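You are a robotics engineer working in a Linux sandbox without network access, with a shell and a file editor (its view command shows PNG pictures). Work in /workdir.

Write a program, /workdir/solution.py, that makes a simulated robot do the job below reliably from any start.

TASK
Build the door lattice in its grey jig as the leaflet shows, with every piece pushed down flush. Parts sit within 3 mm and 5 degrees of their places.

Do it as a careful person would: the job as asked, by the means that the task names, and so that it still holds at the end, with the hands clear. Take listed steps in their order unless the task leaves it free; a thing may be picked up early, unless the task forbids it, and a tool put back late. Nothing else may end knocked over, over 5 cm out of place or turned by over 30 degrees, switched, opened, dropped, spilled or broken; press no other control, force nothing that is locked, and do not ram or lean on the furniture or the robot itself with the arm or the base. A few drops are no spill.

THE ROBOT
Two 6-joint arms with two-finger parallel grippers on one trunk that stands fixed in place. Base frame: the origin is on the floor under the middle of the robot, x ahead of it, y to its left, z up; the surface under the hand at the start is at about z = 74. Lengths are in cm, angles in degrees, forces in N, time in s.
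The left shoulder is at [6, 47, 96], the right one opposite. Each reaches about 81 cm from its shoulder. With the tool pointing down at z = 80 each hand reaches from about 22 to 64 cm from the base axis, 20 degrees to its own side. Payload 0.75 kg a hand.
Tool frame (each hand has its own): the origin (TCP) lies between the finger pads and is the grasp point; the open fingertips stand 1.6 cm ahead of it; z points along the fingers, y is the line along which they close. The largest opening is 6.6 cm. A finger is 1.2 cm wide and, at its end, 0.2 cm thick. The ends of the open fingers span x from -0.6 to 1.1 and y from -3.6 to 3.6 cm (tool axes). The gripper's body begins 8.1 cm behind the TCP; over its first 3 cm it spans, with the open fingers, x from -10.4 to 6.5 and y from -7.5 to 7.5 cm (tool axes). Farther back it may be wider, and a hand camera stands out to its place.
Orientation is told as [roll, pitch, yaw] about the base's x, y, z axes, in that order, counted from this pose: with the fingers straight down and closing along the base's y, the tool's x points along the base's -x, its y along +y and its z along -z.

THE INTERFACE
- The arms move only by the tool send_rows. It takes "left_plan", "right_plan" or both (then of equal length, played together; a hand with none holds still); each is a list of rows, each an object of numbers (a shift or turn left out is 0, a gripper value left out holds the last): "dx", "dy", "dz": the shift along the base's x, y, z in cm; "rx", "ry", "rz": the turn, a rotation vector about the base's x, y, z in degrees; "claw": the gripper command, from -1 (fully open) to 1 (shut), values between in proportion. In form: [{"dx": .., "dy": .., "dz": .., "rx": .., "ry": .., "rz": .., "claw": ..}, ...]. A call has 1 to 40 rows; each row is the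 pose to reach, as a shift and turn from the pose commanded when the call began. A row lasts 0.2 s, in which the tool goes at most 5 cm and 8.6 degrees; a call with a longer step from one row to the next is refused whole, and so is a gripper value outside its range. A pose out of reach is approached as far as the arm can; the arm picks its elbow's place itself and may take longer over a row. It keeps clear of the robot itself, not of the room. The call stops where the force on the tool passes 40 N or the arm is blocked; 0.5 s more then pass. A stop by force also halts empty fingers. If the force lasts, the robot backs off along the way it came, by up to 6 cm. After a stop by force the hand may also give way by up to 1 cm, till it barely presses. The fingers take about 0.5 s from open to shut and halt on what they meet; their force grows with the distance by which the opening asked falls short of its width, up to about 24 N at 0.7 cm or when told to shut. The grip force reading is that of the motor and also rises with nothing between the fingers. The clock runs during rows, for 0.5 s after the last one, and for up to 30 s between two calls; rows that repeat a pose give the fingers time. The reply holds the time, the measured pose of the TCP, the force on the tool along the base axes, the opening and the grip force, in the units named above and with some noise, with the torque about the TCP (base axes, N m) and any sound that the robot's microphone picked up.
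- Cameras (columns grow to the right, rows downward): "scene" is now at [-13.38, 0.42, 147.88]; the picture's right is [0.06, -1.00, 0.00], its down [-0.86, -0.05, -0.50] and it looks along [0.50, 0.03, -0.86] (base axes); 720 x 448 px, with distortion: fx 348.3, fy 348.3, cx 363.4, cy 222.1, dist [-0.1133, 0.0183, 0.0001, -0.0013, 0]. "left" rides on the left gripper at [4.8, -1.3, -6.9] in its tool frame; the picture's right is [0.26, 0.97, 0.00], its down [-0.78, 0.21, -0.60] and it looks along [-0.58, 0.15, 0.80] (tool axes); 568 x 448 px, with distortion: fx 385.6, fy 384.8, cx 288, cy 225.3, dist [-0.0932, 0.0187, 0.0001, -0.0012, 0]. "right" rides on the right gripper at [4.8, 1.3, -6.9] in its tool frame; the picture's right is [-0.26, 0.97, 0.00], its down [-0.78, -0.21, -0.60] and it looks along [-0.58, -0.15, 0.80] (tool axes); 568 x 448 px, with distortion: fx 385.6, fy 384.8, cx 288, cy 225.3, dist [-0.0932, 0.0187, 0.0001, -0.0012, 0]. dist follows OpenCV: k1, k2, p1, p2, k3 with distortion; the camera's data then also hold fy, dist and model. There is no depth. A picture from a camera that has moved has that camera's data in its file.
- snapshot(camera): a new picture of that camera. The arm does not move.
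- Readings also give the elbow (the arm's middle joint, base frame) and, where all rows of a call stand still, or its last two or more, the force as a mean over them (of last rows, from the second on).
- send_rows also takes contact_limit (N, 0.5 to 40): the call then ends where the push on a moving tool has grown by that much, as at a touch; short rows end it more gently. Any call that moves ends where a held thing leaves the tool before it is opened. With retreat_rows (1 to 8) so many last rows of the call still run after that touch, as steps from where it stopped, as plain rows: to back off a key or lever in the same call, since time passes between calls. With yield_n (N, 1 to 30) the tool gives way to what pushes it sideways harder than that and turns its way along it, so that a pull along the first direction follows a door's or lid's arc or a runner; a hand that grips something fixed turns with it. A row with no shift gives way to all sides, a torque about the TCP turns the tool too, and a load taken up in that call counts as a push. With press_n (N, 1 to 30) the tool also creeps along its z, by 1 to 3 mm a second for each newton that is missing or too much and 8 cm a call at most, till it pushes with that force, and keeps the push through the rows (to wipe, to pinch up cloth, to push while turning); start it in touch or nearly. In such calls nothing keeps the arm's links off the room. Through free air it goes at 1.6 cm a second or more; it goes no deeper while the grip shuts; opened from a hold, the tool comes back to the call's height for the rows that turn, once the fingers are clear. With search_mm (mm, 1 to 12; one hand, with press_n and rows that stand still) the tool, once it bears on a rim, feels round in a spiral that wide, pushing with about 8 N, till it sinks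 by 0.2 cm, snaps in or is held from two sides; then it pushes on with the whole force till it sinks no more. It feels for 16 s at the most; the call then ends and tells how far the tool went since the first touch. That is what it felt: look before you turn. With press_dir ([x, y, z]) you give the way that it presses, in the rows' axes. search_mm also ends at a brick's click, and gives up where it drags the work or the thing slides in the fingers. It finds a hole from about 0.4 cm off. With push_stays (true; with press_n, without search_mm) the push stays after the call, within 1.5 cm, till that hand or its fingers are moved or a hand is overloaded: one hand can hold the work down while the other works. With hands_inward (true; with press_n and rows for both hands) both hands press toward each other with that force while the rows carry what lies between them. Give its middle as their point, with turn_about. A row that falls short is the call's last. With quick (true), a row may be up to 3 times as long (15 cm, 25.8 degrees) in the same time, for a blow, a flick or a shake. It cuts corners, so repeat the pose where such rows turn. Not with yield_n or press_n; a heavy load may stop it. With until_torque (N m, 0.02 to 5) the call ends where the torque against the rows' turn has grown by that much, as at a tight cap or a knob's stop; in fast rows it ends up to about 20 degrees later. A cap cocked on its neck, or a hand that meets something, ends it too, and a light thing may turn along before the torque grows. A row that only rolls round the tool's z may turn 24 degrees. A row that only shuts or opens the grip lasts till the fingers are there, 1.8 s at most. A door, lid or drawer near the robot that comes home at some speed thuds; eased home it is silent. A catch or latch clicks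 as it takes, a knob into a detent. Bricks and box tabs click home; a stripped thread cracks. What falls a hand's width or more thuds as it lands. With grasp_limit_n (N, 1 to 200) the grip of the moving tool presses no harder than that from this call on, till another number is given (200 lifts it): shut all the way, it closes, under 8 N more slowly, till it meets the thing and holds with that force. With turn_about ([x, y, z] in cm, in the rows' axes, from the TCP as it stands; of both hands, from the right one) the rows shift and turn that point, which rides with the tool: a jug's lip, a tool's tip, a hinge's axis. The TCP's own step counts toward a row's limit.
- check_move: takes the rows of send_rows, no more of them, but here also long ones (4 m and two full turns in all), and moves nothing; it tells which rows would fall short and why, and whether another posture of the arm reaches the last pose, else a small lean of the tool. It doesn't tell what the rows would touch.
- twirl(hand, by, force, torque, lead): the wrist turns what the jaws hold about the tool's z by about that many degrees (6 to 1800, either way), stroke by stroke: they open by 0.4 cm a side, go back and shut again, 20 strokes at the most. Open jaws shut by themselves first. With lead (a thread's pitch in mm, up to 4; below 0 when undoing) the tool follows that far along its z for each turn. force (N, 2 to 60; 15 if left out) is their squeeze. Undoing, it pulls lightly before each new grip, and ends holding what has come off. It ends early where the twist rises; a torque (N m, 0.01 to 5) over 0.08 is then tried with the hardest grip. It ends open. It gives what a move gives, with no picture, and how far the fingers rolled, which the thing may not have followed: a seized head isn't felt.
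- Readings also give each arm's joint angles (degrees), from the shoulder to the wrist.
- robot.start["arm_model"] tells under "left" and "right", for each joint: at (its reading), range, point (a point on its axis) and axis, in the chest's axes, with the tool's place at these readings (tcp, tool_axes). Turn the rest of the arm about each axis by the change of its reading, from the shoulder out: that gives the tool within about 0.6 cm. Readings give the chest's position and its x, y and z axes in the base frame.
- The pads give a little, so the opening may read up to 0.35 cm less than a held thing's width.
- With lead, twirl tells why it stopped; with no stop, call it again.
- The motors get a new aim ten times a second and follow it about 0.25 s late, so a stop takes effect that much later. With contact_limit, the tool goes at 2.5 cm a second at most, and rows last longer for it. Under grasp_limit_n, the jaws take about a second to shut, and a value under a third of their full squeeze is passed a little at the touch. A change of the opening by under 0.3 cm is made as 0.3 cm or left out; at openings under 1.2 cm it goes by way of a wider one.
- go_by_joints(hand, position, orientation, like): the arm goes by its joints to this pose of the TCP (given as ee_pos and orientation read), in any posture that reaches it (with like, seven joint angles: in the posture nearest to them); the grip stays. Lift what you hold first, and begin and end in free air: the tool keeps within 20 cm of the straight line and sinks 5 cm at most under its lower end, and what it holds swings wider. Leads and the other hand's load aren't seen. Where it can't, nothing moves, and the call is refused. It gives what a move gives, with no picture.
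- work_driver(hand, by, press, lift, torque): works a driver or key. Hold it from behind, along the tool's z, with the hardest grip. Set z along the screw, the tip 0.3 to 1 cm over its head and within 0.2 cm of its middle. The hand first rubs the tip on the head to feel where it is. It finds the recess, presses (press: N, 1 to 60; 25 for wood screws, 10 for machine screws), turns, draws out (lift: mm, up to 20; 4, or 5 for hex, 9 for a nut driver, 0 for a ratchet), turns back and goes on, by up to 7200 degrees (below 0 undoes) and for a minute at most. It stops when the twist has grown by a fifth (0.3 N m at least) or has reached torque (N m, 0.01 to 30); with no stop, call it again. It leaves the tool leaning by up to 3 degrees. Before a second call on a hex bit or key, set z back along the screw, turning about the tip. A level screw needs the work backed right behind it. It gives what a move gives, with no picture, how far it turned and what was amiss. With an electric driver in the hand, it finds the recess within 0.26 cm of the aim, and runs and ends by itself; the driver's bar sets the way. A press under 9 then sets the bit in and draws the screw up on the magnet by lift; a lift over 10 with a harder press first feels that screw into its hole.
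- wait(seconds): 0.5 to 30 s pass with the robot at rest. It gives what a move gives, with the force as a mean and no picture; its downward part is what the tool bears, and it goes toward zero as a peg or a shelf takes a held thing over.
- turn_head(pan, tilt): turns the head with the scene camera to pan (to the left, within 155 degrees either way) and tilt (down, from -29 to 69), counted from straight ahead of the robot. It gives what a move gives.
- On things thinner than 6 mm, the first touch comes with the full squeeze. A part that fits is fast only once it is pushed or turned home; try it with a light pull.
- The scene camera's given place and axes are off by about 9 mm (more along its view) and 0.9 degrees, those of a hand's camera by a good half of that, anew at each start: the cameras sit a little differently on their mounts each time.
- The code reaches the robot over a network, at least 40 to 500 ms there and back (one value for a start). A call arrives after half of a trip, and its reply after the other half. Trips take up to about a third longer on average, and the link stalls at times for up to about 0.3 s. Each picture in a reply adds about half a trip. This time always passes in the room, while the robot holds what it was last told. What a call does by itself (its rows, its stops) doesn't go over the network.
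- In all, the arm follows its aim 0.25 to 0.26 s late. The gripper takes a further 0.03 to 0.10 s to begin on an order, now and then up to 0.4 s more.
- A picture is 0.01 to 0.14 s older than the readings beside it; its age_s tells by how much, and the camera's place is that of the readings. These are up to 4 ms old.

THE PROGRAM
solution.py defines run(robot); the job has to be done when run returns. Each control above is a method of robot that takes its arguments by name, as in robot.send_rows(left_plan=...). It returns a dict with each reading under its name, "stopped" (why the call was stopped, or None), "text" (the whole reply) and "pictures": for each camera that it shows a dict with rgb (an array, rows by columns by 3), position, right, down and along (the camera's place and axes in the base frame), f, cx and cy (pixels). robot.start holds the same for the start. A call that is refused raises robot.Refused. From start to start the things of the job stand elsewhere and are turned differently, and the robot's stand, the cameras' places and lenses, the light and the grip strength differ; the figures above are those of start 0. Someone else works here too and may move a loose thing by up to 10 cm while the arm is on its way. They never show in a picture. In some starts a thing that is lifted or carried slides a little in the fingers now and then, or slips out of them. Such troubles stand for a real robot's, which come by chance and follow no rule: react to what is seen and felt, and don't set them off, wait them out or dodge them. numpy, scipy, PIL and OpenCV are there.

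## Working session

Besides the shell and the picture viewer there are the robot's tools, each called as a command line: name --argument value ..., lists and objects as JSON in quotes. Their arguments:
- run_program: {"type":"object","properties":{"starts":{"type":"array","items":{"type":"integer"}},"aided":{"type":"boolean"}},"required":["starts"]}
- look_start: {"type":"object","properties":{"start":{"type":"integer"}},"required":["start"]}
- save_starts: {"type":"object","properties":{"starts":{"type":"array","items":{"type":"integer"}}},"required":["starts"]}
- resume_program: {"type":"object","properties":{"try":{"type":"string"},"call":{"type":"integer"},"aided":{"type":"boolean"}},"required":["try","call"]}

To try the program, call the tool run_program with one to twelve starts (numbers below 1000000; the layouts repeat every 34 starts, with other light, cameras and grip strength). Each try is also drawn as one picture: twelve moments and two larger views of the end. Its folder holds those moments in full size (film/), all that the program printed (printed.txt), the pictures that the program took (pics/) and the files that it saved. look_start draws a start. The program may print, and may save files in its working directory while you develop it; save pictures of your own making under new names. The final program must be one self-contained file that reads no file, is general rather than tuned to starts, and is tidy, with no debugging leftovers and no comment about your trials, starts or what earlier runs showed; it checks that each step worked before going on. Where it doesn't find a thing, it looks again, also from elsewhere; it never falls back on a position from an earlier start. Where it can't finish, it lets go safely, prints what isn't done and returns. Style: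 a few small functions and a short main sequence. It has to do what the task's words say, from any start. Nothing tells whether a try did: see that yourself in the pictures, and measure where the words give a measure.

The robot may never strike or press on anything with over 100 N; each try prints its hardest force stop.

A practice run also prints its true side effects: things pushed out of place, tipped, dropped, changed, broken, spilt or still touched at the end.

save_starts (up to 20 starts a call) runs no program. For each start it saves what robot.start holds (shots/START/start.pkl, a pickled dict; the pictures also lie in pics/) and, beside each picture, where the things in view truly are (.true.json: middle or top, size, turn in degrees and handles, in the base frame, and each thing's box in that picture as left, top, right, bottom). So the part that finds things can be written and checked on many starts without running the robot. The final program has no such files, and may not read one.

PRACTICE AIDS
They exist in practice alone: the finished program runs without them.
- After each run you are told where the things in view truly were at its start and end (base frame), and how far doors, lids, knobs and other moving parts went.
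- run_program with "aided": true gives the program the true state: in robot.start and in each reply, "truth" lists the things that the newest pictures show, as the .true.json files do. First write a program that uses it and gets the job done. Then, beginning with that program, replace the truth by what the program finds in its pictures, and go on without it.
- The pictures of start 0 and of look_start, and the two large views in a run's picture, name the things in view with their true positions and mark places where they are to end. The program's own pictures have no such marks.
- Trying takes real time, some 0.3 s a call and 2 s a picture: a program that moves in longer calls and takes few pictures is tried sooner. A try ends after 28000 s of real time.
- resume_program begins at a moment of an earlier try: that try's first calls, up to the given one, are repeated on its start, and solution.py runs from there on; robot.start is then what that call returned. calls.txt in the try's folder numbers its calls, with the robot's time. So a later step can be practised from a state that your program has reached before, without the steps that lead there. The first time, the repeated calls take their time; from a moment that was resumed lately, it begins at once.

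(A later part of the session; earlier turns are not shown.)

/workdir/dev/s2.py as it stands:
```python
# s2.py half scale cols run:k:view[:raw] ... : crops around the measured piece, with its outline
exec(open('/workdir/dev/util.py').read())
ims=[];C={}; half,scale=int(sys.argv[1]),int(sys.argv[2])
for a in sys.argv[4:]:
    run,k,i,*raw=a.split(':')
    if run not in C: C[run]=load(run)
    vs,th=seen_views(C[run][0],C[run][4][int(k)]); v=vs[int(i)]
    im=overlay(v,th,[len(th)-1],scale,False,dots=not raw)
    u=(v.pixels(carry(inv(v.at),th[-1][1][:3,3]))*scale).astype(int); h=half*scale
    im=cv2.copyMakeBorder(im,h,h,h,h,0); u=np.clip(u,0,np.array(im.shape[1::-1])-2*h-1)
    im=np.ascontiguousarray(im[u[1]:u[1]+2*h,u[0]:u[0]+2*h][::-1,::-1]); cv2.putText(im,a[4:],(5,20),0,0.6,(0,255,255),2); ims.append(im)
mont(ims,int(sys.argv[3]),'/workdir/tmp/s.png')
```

View /workdir/tmp/s.png

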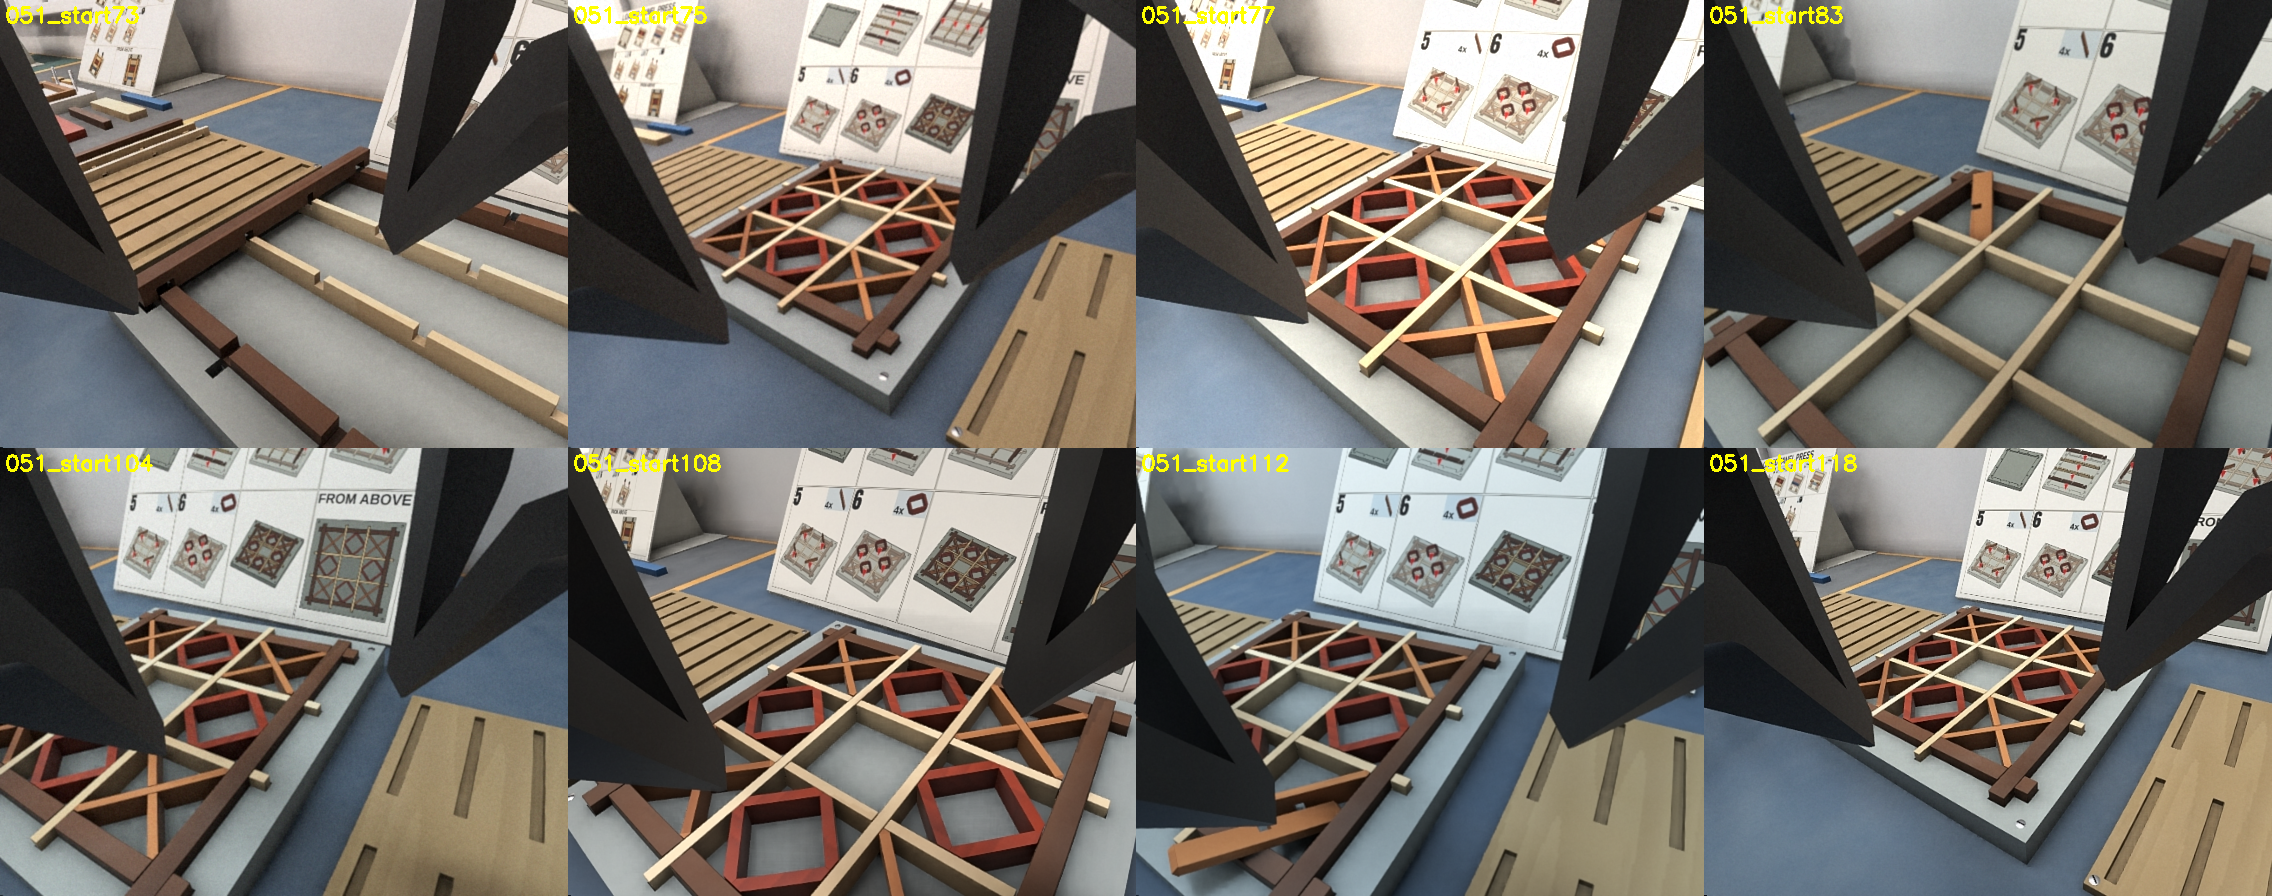

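```bash
cd /workdir && python3 dev/k3.py 051_start73 'bar 2'; python3 dev/k3.py 051_start73 'bar 5' 6; python3 dev/k3.py 051_start83 'strip 1' 8; python3 dev/k3.py 051_start112 'strip 8'; python3 dev/k3.py 051_start108 'strip 8'
```

```text
== 051_start73 bar 2
left (0, 0, 0, 0, 10) ->-19.,0. c9.0: M8 0.99(-0.5,21.0,-1.01 y0 p0 r0) g0.49 S9 0.89(-19.0,-0.1,3.13 y-90 p0 r0)
right (0, 8.0, 0.0, 180, 25) ->3.3,0. c4.9: M10 0.99(-19.0,-0.1,-1.31 y-90 p0 r-0) g0.53 S11 0.74(3.1,-0.3,2.58 y-90 p0 r-0) !!STOP 178 stopped in row 9 (right hand): the force on the tool passed its limit at 40 N (the readings are from  T: right arm was stopped M12 0.74(3.4,-0.4,0.33 y-89 p2 r-2) k0.95 M13 0.76(3.4,-0.4,0.34 y-89 p2 r-2)
right (0, 8.0, 0.0, 180, 30) ->3.3,0. c5.2: M14 0.78(3.3,-0.4,0.35 y-89 p2 r-2) g0.53 S15 0.79(3.2,0.1,3.07 y-90 p0 r-0) M16 1.0(3.3,0.0,-0.11 y90 p0 r0)
== 051_start73 bar 5
left (0, 5.2, 0.0, 180, 10) ->0.,10.2 c2.2: M23 0.93(-0.5,31.6,-1.01 y0 p-0 r0) g1.12 S24 0.97(-0.1,10.3,3.01 y180 p2 r-0) S25 0.72(-0.0,10.4,1.28 y-180 p-0 r-0) S26 0.72(-0.1,10.4,1.30 y-180 p-0 r-0) S27 0.7(0.0,10.4,1.27 y-180 p-0 r-0) M28 0.74(0.0,10.4,1.22 y0 p0 r-0) M29 0.72(0.0,10.5,1.23 y-180 p-0 r-2) M30 0.71(0.0,10.5,1.23 y-180 p-0 r-2) k0.79 M31 0.72(0.0,10.5,1.23 y0 p0 r2)
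left (0, 1.5, 0.0, 180, 20) ->0.,10.2 c2.3: M32 0.92(0.0,10.5,1.23 y0 p0 r2) g1.12 S33 0.6(0.1,10.5,1.21 y-180 p-1 r0) S34 0.64(0.1,10.5,1.20 y-180 p-0 r-0) S35 0.61(0.0,10.4,1.25 y-180 p-1 r-0) M36 0.77(0.1,10.4,1.23 y0 p0 r-1) M37 0.72(0.0,10.5,1.23 y0 p0 r2) M38 0.7(0.0,10.5,1.23 y-180 p-0 r-2) k0.78 M39 0.72(0.0,10.5,1.24 y0 p0 r2)
left (0, 6.7, 0.0, 180, 10) ->0.,10.2 c2.5: M40 0.91(0.0,10.6,1.24 y0 p0 r2) g1.12 S41 0.72(-0.0,10.4,1.27 y-180 p-0 r-0) S42 0.71(0.1,10.5,1.23 y-180 p-0 r-0) S43 0.71(0.1,10.5,1.24 y-180 p-0 r-0) M44 0.73(0.0,10.5,1.22 y0 p1 r2) M45 0.75(0.0,10.6,1.22 y0 p1 r2) M46 0.74(0.0,10.5,1.22 y-180 p-1 r-2) k0.78 M47 0.76(0.0,10.6,1.22 y0 p1 r3)
left (0, 0, 0, 180, 25) ->0.,10.2 c2.5: M48 0.88(0.0,10.6,1.21 y0 p1 r3) g1.12 S49 0.67(0.1,10.4,1.23 y-180 p-0 r-0) S50 0.66(0.0,10.4,1.26 y-180 p-0 r-0) S51 0.62(0.1,10.4,1.28 y-180 p-0 r-0) M52 0.73(-0.0,10.5,1.22 y-180 p-0 r-2) M53 0.75(-0.0,10.5,1.22 y0 p0 r3) M54 0.74(-0.0,10.5,1.22 y-180 p-0 r-2) k0.79 M55 0.75(-0.0,10.5,1.22 y0 p0 r3)
left (0, 0, 0, 0, 25) ->0.,10.2 c2.5: M56 0.85(-0.0,10.6,1.22 y0 p0 r2) g1.12 S57 0.69(0.1,10.4,1.18 y0 p0 r0) S58 0.68(0.1,10.4,1.20 y0 p0 r0) S59 0.65(0.1,10.4,1.18 y0 p0 r0) M60 0.72(0.0,10.5,1.17 y0 p0 r3) M61 0.73(0.0,10.5,1.17 y0 p0 r3) M62 0.73(0.0,10.5,1.17 y0 p0 r3) k0.79 M63 0.73(0.0,10.5,1.17 y0 p0 r3)
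left (0, 1.5, 0.0, 180, 25) ->0.,10.2 c2.6: M64 0.89(0.1,10.6,1.16 y0 p0 r3) g1.12 S65 0.68(-0.0,10.4,1.21 y-180 p-0 r-0) S66 0.68(0.0,10.4,1.20 y-180 p-0 r-0) S67 0.66(0.1,10.4,1.17 y-180 p-0 r-0) M68 0.75(0.0,10.5,1.16 y-180 p-0 r-2) M69 0.8(0.0,10.5,1.17 y0 p0 r4) M70 0.97(10.2,-0.0,-0.08 y90 p0 r-0) M71 0.98(3.3,-0.0,-0.09 y90 p0 r-1) M72 0.99(-3.3,-0.0,-0.09 y90 p-0 r-1) M73 0.97(-10.2,-0.0,-0.11 y90 p0 r3)
== 051_start83 strip 1
right (0, 2.7, 0.0, 180, 44) ->6.6,6.6 c10.9: M49 0.94(-7.7,-17.6,-1.00 y0 p-0 r-0) g0.38 S50 0.84(6.9,6.7,3.10 y-135 p-0 r-0) S51 0.88(6.8,6.7,1.48 y-135 p-1 r0) !!SAYS 646 left hand out of reach, approached as far as the arm can: row 2 (row 2: the arm would meet the other  !!SAYS 647 left hand out of reach, approached as far as the arm can: row 1 (row 1: the arm would meet the other  T:e left arm was stopped M52 0.4(7.2,6.4,-0.76 y-131 p-7 r2) k0.91 M53 0.89(7.0,7.2,0.27 y50 p13 r-82)
DRAG l  8.98 11.2 1.28 | -0. -5. -0. | -11.51 -42.97 -28.5  d0.08 -0.09 -0.05 d0.01 0.13 0.02 M54 0.16(7.1,3.0,-0.32 y43 p19 r-80) k0.94 M55 0.91(7.3,6.5,0.31 y36 p13 r-99) T:o hand reaches strip 1 M56 0.9(7.3,6.5,0.31 y36 p13 r-99) T:o hand reaches strip 1 M57 0.9(7.3,6.5,0.31 y36 p13 r-99) T:o hand reaches strip 1 M58 0.9(7.3,6.5,0.31 y36 p13 r-99) T:o hand reaches strip 1 M59 0.88(10.2,-0.0,-0.11 y90 p0 r-2) M60 1.0(3.3,0.0,-0.09 y90 p0 r-2) M61 1.0(-3.3,-0.0,-0.07 y90 p0 r-2) M62 0.98(-10.2,-0.0,-0.07 y90 p0 r2
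== 051_start112 strip 8
right (0, 0.0, 0.0, 0, 0) ->-6.6,-6.6 c1.3: M89 0.94(4.3,-28.4,-1.00 y-0 p0 r0) g0.43 S90 0.58(-7.0,-6.2,3.02 y-45 p-3 r-0) S91 0.7(-6.6,-6.6,1.08 y-45 p-2 r-0) M92 0.93(-6.4,-6.7,1.31 y-45 p3 r2) P M93 0.96(-6.5,-6.7,1.05 y-45 p6 r0) P M94 0.98(-6.5,-6.6,0.77 y-45 p9 r0) P M95 1.0(-6.5,-6.6,0.77 y-45 p9 r0) P M96 0.97(-6.5,-6.6,0.76 y-45 p9 r1) P M97 0.97(-6.5,-6.6,0.76 y-45 p9 r1)
right (0, 0.0, 0.0, 0, 10) ->-6.6,-6.6 c2.0: M98 0.99(-6.5,-6.6,0.77 y-45 p9 r1) g0.43 S99 0.44(-6.7,-6.5,3.08 y-45 p1 r0) S100 0.53(-6.9,-6.4,1.29 y-45 p0 r-0) S101 0.38(-6.8,-6.2,3.11 y-45 p-1 r0) S102 0.54(-6.8,-6.3,1.73 y-45 p-1 r-0) S103 0.49(-6.9,-6.1,3.57 y-45 p-2 r0) S104 0.34(-6.3,-6.5,3.06 y-45 p1 r0) S105 0.71(-19.4,0.7,3.03 y45 p1 r-0)
right (0, 0.0, 0.0, 180, 0) ->-6.6,-6.6 c1.2: M106 1.0(-20.0,0.1,-1.30 y45 p-0 r0) g0.43 S107 0.56(-6.8,-6.5,3.08 y135 p2 r-0) S108 0.85(-6.4,-6.7,1.21 y135 p1 r-0) M109 0.72(-6.7,-6.7,1.13 y-46 p11 r7) M110 0.73(-6.8,-6.7,1.12 y-46 p11 r5) M111 0.67(-6.8,-6.7,1.12 y134 p-11 r-4) k0.82 M112 0.73(-3.3,-6.6,0.06 y3 p-18 r15)
right (0, 1.4, 0.0, 180, 20) ->-6.6,-6.6 c2.8: M113 0.17(-3.4,-6.9,0.00 y3 p-18 r-165) M114 0.69(-3.3,-6.4,-0.02 y4 p-19 r16) k0.85 M115 0.84(-6.6,-6.6,1.18 y-46 p11 r15) P M116 0.18(-6.7,-6.7,-0.83 y-45 p4 r4) M117 0.38(-6.5,-7.2,-0.95 y-47 p-2 r1) M118 1.0(10.2,-0.0,-0.12 y90 p0 r0) M119 1.0(3.3,0.0,-0.05 y90 p0 r-2) M120 0.91(-3.3,-0.0,-0.06 y90 p-0 r-2) M121 0.83(-10.2,-0.0,-0.06 y90 p-0 r1) M122 0.99(0.0,10.2,-0.08 y-0 p0 r2) M123 0.9(0.0,3.3,0.03 y-0 p1 r2) M124 0.81(0.0,-3.3,0.18 y-0 p-2 r1) M125 0.9(-0.0,-1
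right (-90, 2.0, 0.0, 180, 0) ->-19.,0. c2.5: M141 0.69(-5.6,-5.2,0.42 y19 p15 r84) g1.48 S142 0.85(-19.0,0.2,3.30 y-180 p-0 r45)
left (0, 2.7, 0.0, 180, 30) ->-6.6,-6.6 c5.2: g0.39 S143 0.75(-6.7,-6.6,2.62 y135 p-0 r-0) S144 0.87(-6.6,-6.6,1.22 y135 p1 r-1) M145 0.91(-6.7,-6.6,1.20 y-45 p-1 r1) P M146 0.85(-6.6,-6.6,0.56 y-44 p8 r-1) P M147 0.95(-6.5,-6.5,0.48 y-44 p6 r-0) P M148 0.95(-6.5,-6.5,0.39 y-44 p3 r-0) P M149 0.96(-6.5,-6.5,0.30 y-44 p2 r0) P M150 0.89(-6.6,-6.6,0.01 y-45 p-1 r0) P M151 0.93(-6.6,-6.6,-0.05 y-45 p0 r-0)
== 051_start108 strip 8
right (0, 0.0, 0.0, 0, 0) ->-6.6,-6.6 c1.5: M97 0.94(4.3,-28.4,-1.00 y-0 p0 r-0) g0.45 S98 0.64(-6.8,-6.8,2.74 y-45 p-0 r-1) S99 0.89(-6.4,-6.6,1.40 y-45 p-2 r0) S100 0.53(-6.7,-6.3,3.55 y-45 p1 r0) S101 0.97(-6.4,-6.8,1.11 y-45 p0 r-0) S102 0.46(-6.6,-6.5,3.24 y-45 p-2 r0) S103 0.81(-6.6,-6.7,1.37 y-45 p0 r-0) S104 0.78(-20.3,-0.2,3.32 y45 p2 r-1)
right (0, 0.0, 0.0, 180, 0) ->-6.6,-6.6 c1.3: M105 0.99(-20.0,0.0,-1.30 y45 p0 r0) g0.45 S106 0.69(-6.4,-7.1,2.64 y135 p0 r1) S107 0.9(-6.6,-6.6,1.17 y135 p2 r0) M108 0.96(-6.7,-6.5,1.40 y-45 p-2 r1)
right (0, 0.0, 0.0, 0, 10) ->-6.6,-6.6 c2.1: M109 0.99(-6.7,-6.5,1.40 y-45 p-2 r1) g0.45 S110 0.52(-6.5,-6.7,3.20 y-45 p0 r0) S111 0.74(-6.7,-6.5,1.05 y-45 p1 r-0) M112 0.88(-6.6,-6.6,1.13 y-45 p0 r1) P M113 0.97(-6.5,-6.5,-0.05 y-45 p1 r0)
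```

```bash
cd /workdir && awk '/^bar 5 left/{c++} c==1' runs/051_start73/dbg.txt | cut -c1-170 | head -70
```

```text
bar 5 left (0, 5.2, 0.0, 180, 10) [ 0.  10.2 -0.1] 2.2
    look left [-0.02 -0.1  -0.04 -0.03 -0.14  0.  ]
    measure bar 5 0.93 [ 0.01 -0.02 -0.01  0.07  0.01  0.  ] [-0.49 31.6  -1.01  0.07  0.01  0.  ]
      # 23 call 318
      settle [-0.09  0.18 -0.01]
      gripped 1.12 [ 0.1  -0.    0.13  0.18  0.25  0.35]
POINT bar 5 held 322
    look right [ 0.02  0.02 -0.01 -0.14  0.03  0.15]
    look left [-0.04  0.02 -0.09  0.08 -0.01 -0.1 ]
    sight bar 5 0.97 [-0.12 -0.   -0.01  0.05  2.59  0.32] [ -0.1   10.34   3.01   3.79  -0.41 179.95]
      # 24 call 330
      settle [ 0.01  0.27 -0.06]
      settle [ 0.04  0.19 -0.1 ]
      settle [-0.11  0.19 -0.32]
      settle [-0.07  0.04 -0.05]
      go up=1.7 down=3 -> [-0.01 -0.31  1.36 -0.28 -0.08  0.54] 1.37
      go up=1.22 down=3 -> [-0.07 -0.27  1.38 -0.09  0.12  0.49] 1.37
      go up=1.22 down=3 -> [-0.07 -0.26  1.38 -0.19  0.12  0.41] 1.37
      go along=[ 0.2 -0.2  0.   0.   0. ] aside=[ 0.   0.   0.2 -0.2  0. ] ahead=[ 1. -1.  0.  0.  0.] left=[ 0.  0.  1. -1.  0.] -> [-0.04 -0.26  1.4   0.02  0.41  0.67]
      go up=1.21 down=3 -> [-0.02 -0.27  1.39 -0.07  0.31  0.69] 1.36
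      go along=[ 0.2 -0.2  0.   0.   0. ] aside=[ 0.   0.   0.2 -0.2  0. ] ahead=[ 1.5 -1.5  0.   0.   0. ] left=[ 0.   0.   1.5 -1.5  0. ] -> [-0.02 -0.25  1.37 -0.09  0
      go up=1.2 down=3 -> [-0.08 -0.24  1.38 -0.18  0.31  0.41] 1.35
      go along=[ 0.2 -0.2  0.   0.   0. ] aside=[ 0.   0.   0.2 -0.2  0. ] ahead=[ 2. -2.  0.  0.  0.] left=[ 0.  0.  2. -2.  0.] -> [-0.1  -0.21  1.37 -0.29  0.32  0.23]
      go up=1.34 ahead=0 left=0 down=0 -> [-0.01 -0.18  1.37 -0.28  0.12  0.33] 1.36
    look right [ 0.03 -0.01  0.06 -0.16  0.03  0.02]
    look left [-0.04 -0.   -0.05  0.01  0.   -0.01]
    sight bar 5 0.72 [ 0.    0.05  0.08  0.02  0.   -0.12] [  -0.02   10.41    1.28    0.17    0.51 -179.53]
      # 25 call 347
      settle [ 0.02  0.16 -0.03]
      settle [-0.01  0.14 -0.12]
      settle [-0.05  0.14 -0.07]
      settle [-0.    0.15 -0.07]
      go up=1.45 down=3 -> [ 0.02 -0.2   1.32 -0.13  0.11  0.43] 1.31
      go up=1.31 ahead=0 left=0 down=0 -> [ 0.05 -0.21  1.35 -0.23  0.01  0.45] 1.34
    look right [-0.    0.09  0.01 -0.04  0.03  0.04]
    look left [-0.02 -0.02 -0.06  0.    0.02 -0.05]
    sight bar 5 0.72 [-0.04  0.03 -0.01  0.04 -0.12  0.03] [  -0.06   10.41    1.3     0.22    0.27 -179.54]
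      # 26 call 357
      settle [-0.09  0.17 -0.03]
      settle [-0.06  0.18 -0.04]
      settle [-0.07  0.16 -0.16]
      settle [ 0.05  0.14 -0.02]
      go up=1.52 down=3 -> [ 0.01 -0.19  1.36 -0.18  0.24  0.36] 1.34
      go up=1.34 ahead=0 left=0 down=0 -> [ 0.01 -0.18  1.38 -0.28  0.14  0.38] 1.36
    look right [ 0.06  0.    0.08 -0.13 -0.01 -0.04]
    look left [-0.   -0.06 -0.11 -0.06  0.01 -0.01]
    sight bar 5 0.7 [-0.1   0.04  0.08  0.05 -0.14 -0.03] [   0.03   10.39    1.27    0.53    0.37 -179.59]
      # 27 call 367
    look left [-0.03 -0.08 -0.02 -0.12 -0.03  0.12]
    look right [-0.    0.01  0.03 -0.1   0.05  0.05]
    measure bar 5 0.74 [ 0.04  0.25  1.32 -0.   -0.33  0.32] [ 0.04 10.45  1.22 -0.   -0.33  0.32]
      # 28 call 375
    measure bar 5 0.72 [   0.02    0.3     1.33    0.5     3.3  -179.69] [   0.02   10.5     1.23    0.5     3.3  -179.69]
      # 29 call 375
    look left [-0.02 -0.09 -0.02 -0.07  0.01  0.1 ]
    look right [-0.    0.    0.01 -0.09  0.05  0.02]
    measure bar 5 0.71 [ 0.01 -0.11  2.13 -2.19  0.33 -0.13] [   0.02   10.5     1.23    0.5     3.44 -179.69]
      # 30 call 379
    look left [-0.01 -0.09 -0.02 -0.07 -0.04  0.04]
    look right [ 0.    0.    0.02 -0.12  0.03  0.05]
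    seek bar 5 0.0 10.4 0.79 [ 1.37 10.3   1.33 -1.14  2.88 -0.65]
    measure bar 5 0.72 [ 0.15  0.19 -0.16  3.53 -3.19  0.98] [ 0.01 10.5   1.23  2.39 -0.32  0.28]
      # 31 call 383
      settle [-0.11  0.02 -0.04]
   nudged [ 10.62 -11.82   0.36]
      settle [0.03 0.04 0.15]
   nudged [  3.84 -11.79   0.36]
      settle [-0.05 -0.02 -0.08]
   nudged [ -3.31 -11.83   0.29]
      settle [-0.02  0.01  0.01]
```

```bash
cd /workdir && awk '/^strip 8 right/{c++} c>=1&&c<=2' runs/051_start112/dbg.txt | grep -v 'look\|#' | cut -c1-170 | head -90
```

```text
strip 8 right (0, 0.0, 0.0, 0, 0) [-6.6 -6.6 -0.1] 1.3
    measure strip 8 0.94 [ 0.01  0.01 -0.    0.   -0.02 -0.04] [  4.31 -28.37  -1.     0.    -0.02  -0.04]
      settle [0.1  0.08 0.  ]
      gripped 0.43 [ 0.18 -0.01  0.11  0.11  0.29 -0.11]
POINT strip 8 held 1051
    sight strip 8 0.58 [0.22 0.02 0.03 0.24 2.58 0.1 ] [ -7.    -6.21   3.02   0.85   2.73 -45.04]
      settle [0.04 0.08 0.17]
      go up=1.05 -> [-0.02  0.07  1.47  0.33 -0.05 -0.13] 1.47
      go up=1.32 down=2 -> [-0.    0.09  1.47  0.33  0.05 -0.13] 1.47
      go up=1.32 down=2 -> [-0.01  0.05  1.46  0.13  0.15 -0.14] 1.46
      go along=[ 0.2 -0.2  0.   0.   0. ] aside=[ 0.   0.   0.2 -0.2  0. ] ahead=[ 1. -1.  0.  0.  0.] left=[ 0.  0.  1. -1.  0.] -> [-0.    0.05  1.45  0.03 -0.05  0.05]
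      go up=1.3 down=2 -> [ 0.    0.07  1.44  0.13 -0.05  0.06] 1.44
      go along=[ 0.2 -0.2  0.   0.   0. ] aside=[ 0.   0.   0.2 -0.2  0. ] ahead=[ 1.5 -1.5  0.   0.   0. ] left=[ 0.   0.   1.5 -1.5  0. ] -> [-0.02  0.04  1.44  0.13 -0
      go up=1.29 down=2 -> [-0.01  0.05  1.44  0.13 -0.05 -0.04] 1.44
      go along=[ 0.2 -0.2  0.   0.   0. ] aside=[ 0.   0.   0.2 -0.2  0. ] ahead=[ 2. -2.  0.  0.  0.] left=[ 0.  0.  2. -2.  0.] -> [-0.01  0.04  1.44  0.03  0.05 -0.15]
      go up=1.29 down=2 -> [0.   0.06 1.43 0.13 0.05 0.06] 1.43
      go along=[ 0.2 -0.2  0.   0.   0. ] aside=[ 0.   0.   0.2 -0.2  0. ] ahead=[ 2.2 -2.2  0.   0.   0. ] left=[ 0.   0.   2.2 -2.2  0. ] -> [-0.    0.04  1.43 -0.17 -0
      go up=1.43 ahead=0 left=0 down=0 -> [-0.01  0.08  1.45  0.13  0.05 -0.04] 1.45
    sight strip 8 0.7 [-0.07 -0.03  0.23  0.06  1.23  0.01] [ -6.56  -6.61   1.08   0.61   1.52 -45.16]
    measure strip 8 0.93 [ 0.22  0.01  1.41  1.57 -2.78 -0.02] [ -6.44  -6.74   1.31   0.39  -3.25 -45.  ]
   push strip 8 right [2.2 0.  0.8] [0. 0. 0.] 26
      settle [-0.1  -0.04 -0.1 ]
      settle [-0.    0.09  0.13]
      settle [0.05 0.02 0.04]
      press 2 [ 0.02 -0.01  1.52]
      press 9 [0.14 0.12 1.46]
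      press 16 [-0.04  0.01  1.48]
      press 26 [0.09 0.21 1.33]
      press 26 [0.02 0.17 1.33]
    measure strip 8 0.96 [ 0.13  0.06  1.15  0.26 -5.77  0.01] [ -6.47  -6.65   1.05  -2.02  -5.57 -44.95]
   push strip 8 right [2.2 0.  0.8] [0. 0. 0.] 28
      settle [-0.02  0.03  0.02]
      press 2 [0.04 0.09 1.36]
      press 9 [0.04 0.08 1.34]
      press 16 [0.08 0.12 1.32]
      press 28 [0.03 0.06 1.32]
      press 28 [0.05 0.1  1.19]
    measure strip 8 0.98 [ 0.11  0.06  0.87  0.47 -9.34  0.27] [ -6.48  -6.63   0.77  -3.22  -9.04 -44.63]
   push strip 8 right [2.2 0.  0.8] [0. 0. 0.] 30
      settle [0.04 0.1  0.2 ]
      settle [-0.05  0.   -0.03]
      press 2 [0.05 0.03 1.25]
      press 9 [0.1  0.06 1.2 ]
      press 16 [0.1  0.07 1.2 ]
      press 30 [0.06 0.08 1.19]
      press 30 [0.07 0.09 1.17]
    measure strip 8 1.0 [ 0.07  0.05  0.87  0.12 -9.15  0.31] [ -6.51  -6.61   0.77  -3.48  -8.72 -44.59]
   push strip 8 right [2.2 0.  0.8] [0. 0. 0.] 32
      settle [-0.04 -0.05 -0.06]
      press 2 [-0.   -0.03  1.24]
      press 9 [ 0.03 -0.02  1.2 ]
      press 16 [ 0.03 -0.    1.2 ]
      press 32 [0.01 0.01 1.2 ]
      press 32 [0.02 0.02 1.19]
    measure strip 8 0.97 [ 0.07  0.06  0.86  0.66 -9.06  0.36] [ -6.51  -6.61   0.76  -2.93  -8.85 -44.54]
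   push strip 8 right [2.2 0.  0.8] [0. 0. 0.] 32
      settle [-0.1  -0.03 -0.02]
      press 2 [-0.03 -0.    1.25]
      press 9 [0.02 0.05 1.21]
      press 16 [-0.    0.03  1.21]
      press 32 [0.05 0.06 1.16]
      press 32 [0.06 0.07 1.15]
    measure strip 8 0.97 [ 0.06  0.04  0.86  0.59 -9.08  0.24] [ -6.53  -6.61   0.76  -3.    -8.84 -44.66]
strip 8 right (0, 0.0, 0.0, 0, 10) [-6.6 -6.6 -0.1] 2.0
    measure strip 8 0.99 [ 0.02  0.   -0.    0.    0.    0.13] [ -6.52  -6.62   0.77  -3.01  -8.83 -44.54]
      settle [0.03 0.13 0.05]
      gripped 0.43 [ 0.1  -0.    0.11  0.03 -0.06  0.13]
POINT strip 8 held+ 1169
   hold down left -3.3 5 [-26.11 -34.03 -71.75]
      settle [ 0.11 -0.01  0.12]
      settle [ 0.02 -0.02  0.05]
      press 2 [-0.07 -0.    0.07]
      press 9 [-0.04 -0.02  0.05]
      press 16 [-0.04 -0.02  0.05]
    sight strip 8 0.44 [ 0.08 -0.    0.04  0.02 -0.6   0.02] [ -6.7   -6.51   3.08   0.08  -0.83 -45.07]
      settle [-0.06  0.16  0.33]
      settle [-0.01  0.07 -0.02]
      go up=1.05 -> [-0.07  0.17  1.91  0.39  0.09  0.03] 1.91
      go up=1.76 down=2 -> [-0.    0.1   1.95  0.29 -0.11 -0.09] 1.95
      go up=1.8 down=2 -> [-0.07  0.1   1.94  0.29  0.09  0.01] 1.94
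      go along=[ 0.2 -0.2  0.   0.   0. ] aside=[ 0.   0.   0.2 -0.2  0. ] ahead=[ 1. -1.  0.  0.  0.] left=[ 0.  0.  1. -1.  0.] -> [-0.06  0.09  1.94  0.19 -0.11  0.1 ]
      go up=1.79 down=2 -> [-0.11  0.1   1.81  0.29  0.09  0.11] 1.81
      go along=[ 0.2 -0.2  0.   0.   0. ] aside=[ 0.   0.   0.2 -0.2  0. ] ahead=[ 1.5 -1.5  0.   0.   0. ] left=[ 0.   0.   1.5 -1.5  0. ] -> [-0.3  -0.1   1.67 -0.11  0
      go up=1.52 down=2 -> [-0.28 -0.09  1.59 -0.21  0.09  0.23] 1.59
      go along=[ 0.2 -0.2  0.   0.   0. ] aside=[ 0.   0.   0.2 -0.2  0. ] ahead=[ 1.5 -1.5  0.   0.   0. ] left=[ 0.   0.   1.5 -1.5  0. ] -> [-0.28 -0.1   1.58 -0.01 -0
      go up=1.43 down=2 -> [-0.28 -0.1   1.57 -0.01 -0.01  0.26] 1.57
      go along=[ 0.2 -0.2  0.   0.   0. ] aside=[ 0.   0.   0.2 -0.2  0. ] ahead=[ 2. -2.  0.  0.  0.] left=[ 0.  0.  2. -2.  0.] -> [-0.25 -0.06  1.56 -0.11  0.19  0.15]
      go up=1.56 ahead=0 left=0 down=0 -> [-0.26 -0.05  1.56 -0.21  0.19  0.13] 1.56
    sight strip 8 0.53 [ 0.12  0.02  0.11  0.02 -0.51  0.01] [ -6.86  -6.37   1.29  -0.21  -0.28 -44.9 ]
   hold down left -3.3 5 [-28.71 -37.42 -71.06]
```

```bash
cd /workdir && python3 dev/s2.py 130 2 3 051_start73:25:0 051_start73:25:1 051_start73:28:0 051_start73:28:1 051_start112:92:0 051_start112:92:1; grep -h 'SAYS 64[67]' runs/051_start83/dbg.txt
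```

```text
   SAYS 646 left hand out of reach, approached as far as the arm can: row 2 (row 2: the arm would meet the other arm; short by 1.5 cm and 0.0 degrees)
   SAYS 647 left hand out of reach, approached as far as the arm can: row 1 (row 1: the arm would meet the other arm; short by 3.5 cm and 3.0 degrees)
```

View /workdir/tmp/s.png

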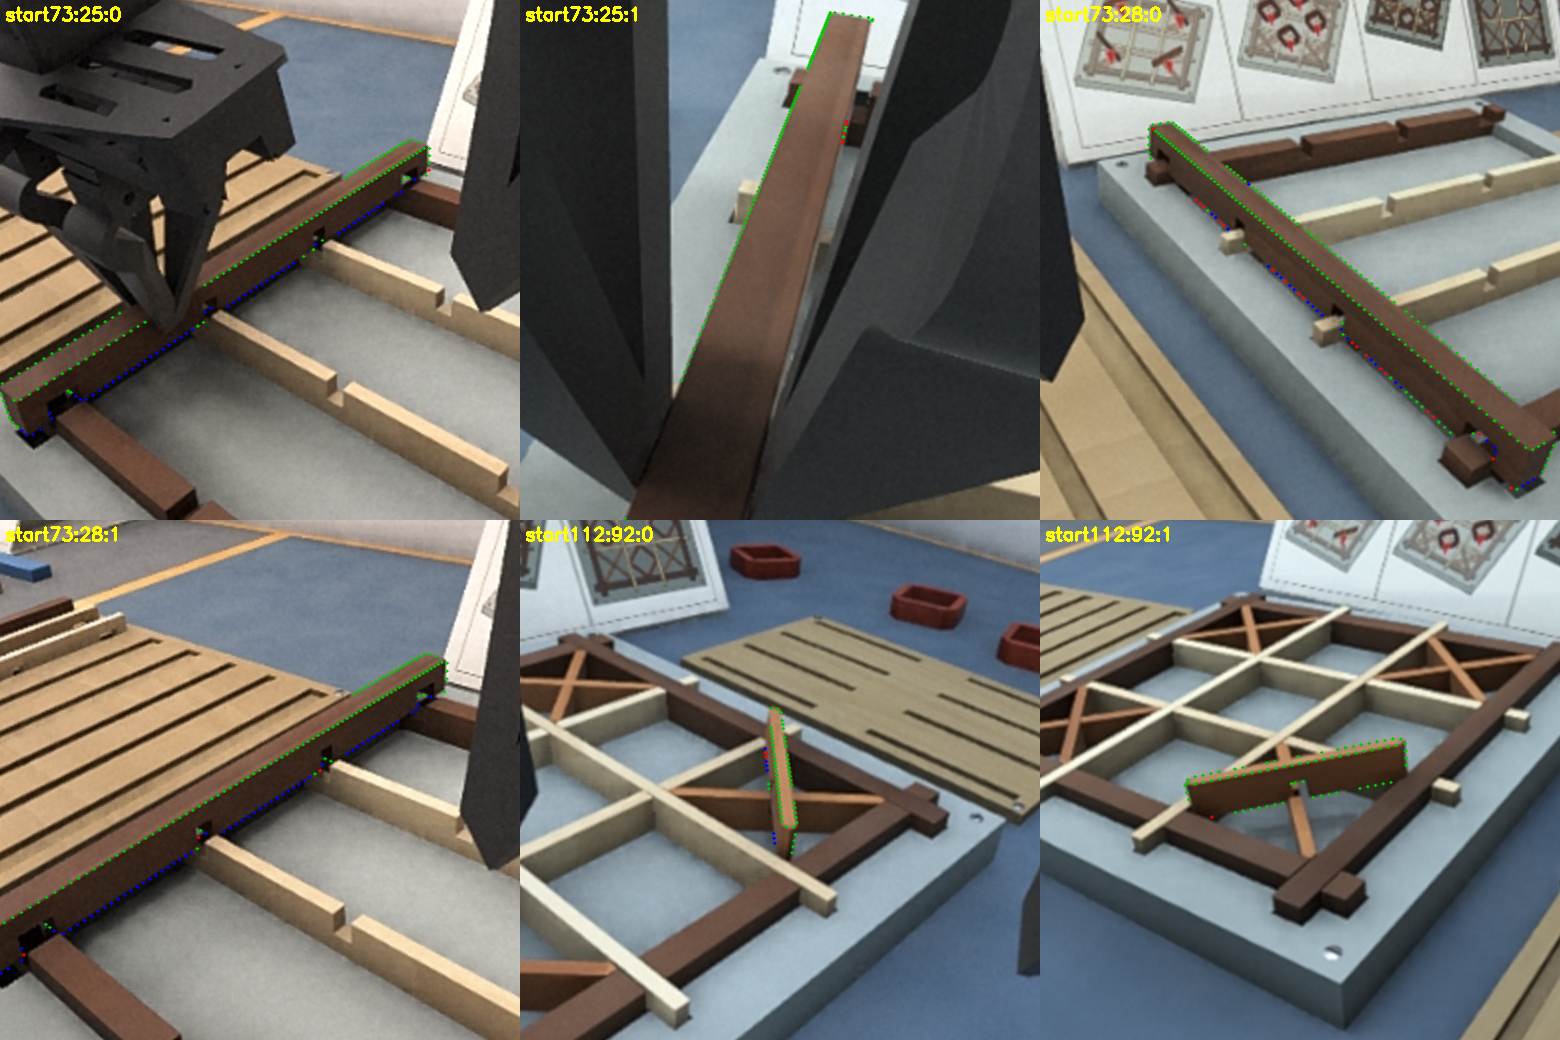

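```bash
cd /workdir && cat src/20_vision.py
```

```text
# ------------------------------------------------------------------------------------ seeing

UNSEEN = 0.25
HUE_BOOST = 3.0 * np.eye(3) - 2.0 / 3


class View:
    """A picture, with the pose that the robot reads for its camera and the pose found for it."""

    def __init__(self, picture):
        self.rgb = picture['rgb']
        self.image = cv2.GaussianBlur(self.rgb.astype(np.float32), (0, 0), 0.7)
        self.focus = np.array([picture['f'], picture.get('fy', picture['f'])], float)
        self.centre = np.array([picture['cx'], picture['cy']], float)
        self.dist = np.array(picture.get('dist', np.zeros(5)), float)
        self.read = frame(np.c_[picture['right'], picture['down'], picture['along']], picture['position'])
        self.at = self.read
        self.shades = []

    def pixels(self, points):
        """Pixels of points that are given in the camera's frame."""
        depth = np.maximum(points[..., 2], 1e-2)
        x, y = points[..., 0] / depth, points[..., 1] / depth
        k1, k2, p1, p2, _ = self.dist
        r2 = np.minimum(x * x + y * y, 2.5)
        radial = 1 + r2 * (k1 + k2 * r2)
        return np.stack([x * radial + 2 * p1 * x * y + p2 * (r2 + 2 * x * x),
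                         y * radial + 2 * p2 * x * y + p1 * (r2 + 2 * y * y)], -1) * self.focus + self.centre

    def rays(self, step):
        """The rays (x, y, 1) of every so many pixels."""
        uv = np.stack(np.meshgrid(*(np.arange(0.0, size, step) for size in self.rgb.shape[1::-1])), -1)
        matrix = np.r_[np.c_[np.diag(self.focus), self.centre], [[0, 0, 1]]]
        return cv2.convertPointsToHomogeneous(cv2.undistortPoints(uv.reshape(-1, 1, 2), matrix, self.dist))[:, 0]

    def slid(self, at, level):
        """A pose, slid along the line of sight to another level."""
        sight = (at - self.at)[:3, 3]
        return pose(*sight * (level - at[2, 3]) / sight[2]) @ at

    def from_above(self, xs, ys, z):
        """The picture as it falls on a level grid; black where the camera does not see it."""
        x, y = np.meshgrid(xs, ys, indexing='ij')
        uv = self.pixels(carry(inv(self.at), np.stack([x, y, np.full_like(x, z)], -1))).astype(np.float32)
        return cv2.remap(self.image, uv, None, cv2.INTER_LINEAR)


def lookup(image, uv):
    return cv2.remap(image, uv.astype(np.float32), None, cv2.INTER_LINEAR, borderMode=cv2.BORDER_REPLICATE)


def cast(things, camera, rays):
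    """For rays (x, y, 1) in the camera's frame: the depth, the expected colour and the thing they meet."""
    depth, colour, owner = np.full(len(rays), 1e4), np.zeros((len(rays), 3)), np.full(len(rays), -1)
    for index, (shape, at) in enumerate(things):
        local = inv(camera) @ at
        eye = inv(local)[:3, 3]
        for block, (normals, offsets) in zip(shape.blocks, shape.planes):
            corners = carry(local, block).reshape(-1, 3)
            near = np.arange(len(rays) if corners[:, 2].max() > 0 else 0)
            if corners[:, 2].min() > 0.1:
                flat = corners[:, :2] / corners[:, 2:]
                (x0, y0), (x1, y1) = flat.min(0), flat.max(0)
                near = np.flatnonzero((rays[:, 0] > x0) & (rays[:, 0] < x1) & (rays[:, 1] > y0) & (rays[:, 1] < y1))
            if not len(near):
                continue
            slope = rays[near] @ local[:3, :3] @ normals.T + 1e-12
            reach = (offsets - normals @ eye) / slope
            entry = np.where(slope < 0, reach, -1e9)
            enter, leave = entry.max(1), np.where(slope > 0, reach, 1e9).min(1)
            hit = (enter > 0) & (enter < leave) & (enter < depth[near])
            light = 0.5 + 0.5 * np.clip(normals @ at[2, :3], -0.5, 1)
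            depth[near[hit]], owner[near[hit]] = enter[hit], index
            colour[near[hit]] = shape.colour * light[entry.argmax(1)[hit], None]
    return depth, colour, owner


def edge_points(view, shape, at, spacing):
    """Points along the edges of a shape that fall inside the picture, and the edges' directions."""
    local = inv(view.at) @ at
    start, run = shape.edges[:, 0], shape.edges[:, 1] - shape.edges[:, 0]
    distance = np.maximum(norm(carry(local, start + run / 2), axis=1), 8)
    counts = np.clip(np.round(norm(run, axis=1) / distance * view.focus[0] / spacing), 1, 150).astype(int)
    counts[norm(run, axis=1) > 80] = 0
    edge = np.repeat(np.arange(len(run)), counts)
    share = (np.arange(len(edge)) - np.repeat(np.cumsum(counts) - counts, counts) + 0.5) / counts[edge]
    points = start[edge] + run[edge] * share[:, None]
    seen = carry(local, points)
    uv = view.pixels(seen)
    inside = ((seen[:, 2] > 1) & (norm(seen[:, :2], axis=1) < 1.4 * seen[:, 2]) &
              (uv > 4).all(1) & (uv < np.array(view.rgb.shape[1::-1]) - 5).all(1))
    return points[inside], seen[inside], unit(run[edge[inside]]) @ local[:3, :3].T


class Outline:
    """The points on the edges of things that should show in a view, and the colour step across each."""

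    def __init__(self, view, things, wanted=None, spacing=5.0):
        wanted = range(len(things)) if wanted is None else wanted
        parts = [edge_points(view, *things[i], spacing) for i in wanted]
        owner = np.repeat(wanted, [len(part[0]) for part in parts])
        points, seen, along = (np.concatenate(column) for column in zip(*parts))
        across = np.cross(unit(seen), along)
        side = unit(across) * norm(seen, axis=1, keepdims=True) / view.focus[0]
        rays = np.concatenate([seen + step * side for step in (-2, -0.05, 0.05, 2, -4, 4)])
        depth, colour, met = cast(things + view.shades, view.at, rays / rays[:, 2:])
        depth, colour, met = depth.reshape(6, -1), colour.reshape(6, -1, 3), met.reshape(6, -1)
        front, size = np.where(depth[1] < depth[2], met[1], met[2]), norm(colour[2] - colour[1], axis=1)
        shows = ((np.abs(np.minimum(depth[1], depth[2]) - seen[:, 2]) < 0.04) & (front == owner) &
                 (met[:4] < len(things)).all(0) & (norm(across, axis=1) > 0.15))
        stands_out = ((size > 25) & (norm(colour[[0, 3]] - colour[1:3], axis=2) < 1).all(0) &
                      (norm(colour[4:] - colour[1:3], axis=2) < 2 * size).all(0))
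        good = shows & stands_out
        self.view, self.owner, self.points = view, owner[good], points[good]
        self.step = unit((colour[2] - colour[1])[good] @ HUE_BOOST) @ HUE_BOOST
        self.uv = view.pixels(seen[good])
        tangent = unit(view.pixels(seen[good] + 0.01 * along[good]) - self.uv)
        normal = tangent[:, ::-1] * [1, -1]
        self.normal = normal * np.sign(((view.pixels(seen[good] + side[good]) - self.uv) * normal).sum(1))[:, None]
        self.world = np.zeros_like(self.points)
        for i in wanted:
            self.world[self.owner == i] = carry(things[i][1], self.points[self.owner == i])

    def match(self, reach):
        """Looks across each point, up to reach pixels, for the expected colour step."""
        self.found, self.weight = self.uv, np.zeros(len(self.uv))
        if not len(self.uv):
            return self
        offsets = np.arange(-reach - 1, reach + 1.01, 0.5)
        line = self.uv[:, None] + offsets[:, None] * self.normal[:, None]
        tangent = (self.normal[:, ::-1] * [1, -1])[:, None]
        profile = sum(lookup(self.view.image, line + k * tangent) for k in (-1, 0, 1)) / 3
        rise = ((profile[:, 2:] - profile[:, :-2]) * self.step[:, None]).sum(2)
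        offsets = offsets[1:-1]
        best = (rise * np.exp(-0.5 * (offsets / (reach + 0.5)) ** 2))[:, 1:-1].argmax(1) + 1
        before, peak, after = (rise[np.arange(len(rise)), best + k] for k in (-1, 0, 1))
        fine = 0.5 * (before - after) / np.minimum(before - 2 * peak + after, -1e-6)
        self.found = self.uv + (offsets[best] + 0.5 * np.clip(fine, -1, 1))[:, None] * self.normal
        self.weight = np.where((peak > 6) & (np.abs(fine) < 1), np.minimum(peak / 25, 1), 0)
        return self

    def misses(self, seen):
        """By how many pixels points in the camera's frame miss the edges that were found."""
        return ((self.view.pixels(seen) - self.found) * self.normal).sum(1)

    def hits(self):
        return (self.weight > 0) & (np.abs(((self.uv - self.found) * self.normal).sum(1)) < 1.0)

    def contrast(self, uv, blur):
        """How well the picture bears out the colour steps, for many sets of pixels at once."""
        image = cv2.GaussianBlur(self.view.image, (0, 0), blur)
        gap = 1.2 * blur * self.normal
        rise = ((lookup(image, uv + gap) - lookup(image, uv - gap)) * self.step).sum(-1)
        return np.tanh(rise / 50).sum(-1)


def scatter(points, steps):
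    """Copies of the points, each copy moved by one row of steps."""
    turns = Rotation.from_rotvec(steps[:, 3:], degrees=True).as_matrix()
    return points @ turns.transpose(0, 2, 1) + steps[:, None, :3]


def evolve(score, spread, rounds=6, crowd=1500):
    """The step of six numbers that scores best, by random search in a narrowing cloud."""
    random = np.random.default_rng(0)
    spread = np.array(spread, float)
    steps = random.normal(size=(crowd, 6)) * spread
    steps[0] = 0
    for k in range(rounds):
        elite = steps[np.argsort(-score(steps, 0.7 ** k))[:crowd // 40]]
        offspring = np.repeat(elite, 19, 0)
        steps = np.r_[elite, offspring + random.normal(size=offspring.shape) * spread * 0.3 * 0.62 ** k]
    return elite[0]


def search_camera(view, things, spread, blur=6.0):
    """Moves the view's camera, from far off, to where the things fit the picture best."""
    outline = Outline(view, things, spacing=18)
    seen = carry(inv(view.at), outline.world)
    step = evolve(lambda steps, k: outline.contrast(view.pixels(scatter(seen, steps)), max(blur * k, 1)), spread)
    view.at = view.at @ inv(pose(*step))


def solve(residuals, spread, so_far, scale):
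    """Robust Gauss-Newton steps, with each unknown held near -so_far by its spread."""
    x = np.zeros(len(spread))
    r = residuals(x)
    J = np.stack([(residuals(x + 1e-3 * e) - r) / 1e-3 for e in np.eye(len(x))], 1)
    hold = (0.5 / spread) ** 2
    for _ in range(8):
        weight = 1 / (1 + ((r + J @ x) / scale) ** 2)
        x = -np.linalg.solve(J.T @ (J * weight[:, None]) + np.diag(hold), J.T @ (weight * r) + hold * so_far)
    return x


def fit_camera(view, things, spread=(0.1,) * 3 + (0.2,) * 3, reaches=(4, 2)):
    """Refines the view's camera on the edges of the things; gives the share of them that it finds."""
    so_far = np.zeros(6)
    for reach in reaches:
        outline = Outline(view, things).match(reach)
        seen = carry(inv(view.at), outline.world)
        step = solve(lambda x: outline.weight * outline.misses(carry(pose(*x), seen)),
                     np.array(spread), so_far, max(reach / 5, 0.4))
        view.at, so_far = view.at @ inv(pose(*step)), so_far + step
    hits = (outline.weight > 0) & (np.abs(outline.misses(carry(pose(*step), seen))) < 0.7)
    return hits.sum() / max(len(hits), 100)


def search_shape(views, things, shape, at, spread, blur=0.25):
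    """The pose, within about spread of the given one, at which a shape fits the pictures best."""
    outlines = [Outline(view, things + [(shape, at)], [len(things)], spacing=8) for view in views]
    outlines = [outline for outline in outlines if len(outline.uv)]

    def score(steps, k):
        total = -((steps / spread) ** 2).sum(1)
        for o in outlines:
            local = inv(o.view.at) @ at
            size = o.view.focus[0] / max(norm(local[:3, 3]), 8)
            total += o.contrast(o.view.pixels(carry(local, scatter(o.points, steps))), max(blur * size * k, 0.8))
        return total

    return at @ pose(*evolve(score, spread))


def fit_shape(views, things, shape, at, spread=(0.3,) * 3 + (3.0,) * 3, reaches=(6, 3, 2)):
    """Refines the pose of a shape on its edges; gives it with the share of them that it finds."""
    so_far = np.zeros(6)
    for reach in reaches:
        outlines = [Outline(view, things + [(shape, at)], [len(things)], 3).match(reach) for view in views]

        def misses(x):
            return np.concatenate([o.misses(carry(inv(o.view.at) @ at @ pose(*x), o.points)) for o in outlines])

        weight = np.concatenate([o.weight for o in outlines])
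        step = solve(lambda x: weight * misses(x), np.array(spread) / 3, so_far, max(reach / 5, 0.5))
        hits = (weight > 0) & (np.abs(misses(step)) < 1.0)
        at, so_far = at @ pose(*step), so_far + step
    return at, hits.sum() / max(len(hits), 40)


def locate(views, things, shape, guesses, spread):
    """The best fit of a shape near any of the guessed poses, and the share of its edges that show there."""
    fits = []
    for at in guesses:
        for scale in (1, 0.4) if max(spread[:3]) > 0.45 else (1,):
            at = search_shape(views, things, shape, at, scale * np.array(spread), 0.6 * scale * max(spread[:3]))
        fits.append(fit_shape(views, things, shape, at, spread, (3, 2, 2)))
    return max(fits, key=lambda fit: fit[1])


def tints(colours):
    """Colours as a brightness and two hues, in units that just tell the things here apart."""
    r, g, b = np.moveaxis(np.log(colours + 8), -1, 0)
    return np.stack([(r + g + b) / 1.5, (r - g) / 0.1, (g - b) / 0.1], -1)


def evidence(view, things, kind):
    """A map at half size of where a view shows the colour of a kind of piece, though no known thing has it there."""
    def unlike(colour):
        return np.min([norm(seen - tints(np.multiply(colour, light)), axis=2) for light in (0.3, 0.5, 0.75, 1)], 0)

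    rays, seen = view.rays(2), tints(view.image[::2, ::2])
    depth, expected, owner = cast(things + view.shades, view.at, rays)
    x, y, _ = carry(view.at, rays * depth[:, None]).T
    on_mat = (x > -33) & (x < (35 if kind == 'ring' else 14.5)) & (y > -59) & (y < 44)
    known, expected = ((owner < len(things)) & on_mat).reshape(seen.shape[:2]), tints(expected).reshape(seen.shape)
    seen -= np.median((seen - expected)[known], 0) if known.any() else 0
    rivals = [norm(seen - np.roll(expected, (i, j), (0, 1)), axis=2) for i in (-1, 0, 1) for j in (-1, 0, 1)]
    rivals.append(unlike(COLOUR['strip' if kind == 'ring' else 'ring']))
    found = np.clip(np.min(rivals, 0) - unlike(COLOUR[kind]), 0, 1).astype(np.float32)
    return np.where(known, cv2.morphologyEx(found, cv2.MORPH_OPEN, np.ones((2, 2))), np.float32(UNSEEN))


def search_colour(views, maps, points, at, spread):
    """The pose, within about spread of the given one, at which most of the points fall on evidence; and their share."""
    def score(steps, k):
        total = -0.003 * ((steps / spread) ** 2).sum(1)
        for view, found in zip(views, maps):
            uv = view.pixels(carry(inv(view.at) @ at, scatter(points, steps))).astype(np.float32) / 2
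            blurred = cv2.GaussianBlur(found, (0, 0), max(5 * k, 1.5))
            total += cv2.remap(blurred, uv, None, cv2.INTER_LINEAR, borderValue=UNSEEN).mean(1)
        return total / len(views)

    step = evolve(score, spread, rounds=10, crowd=16000)
    return at @ pose(*step), score(step[None], 0)[0]
```

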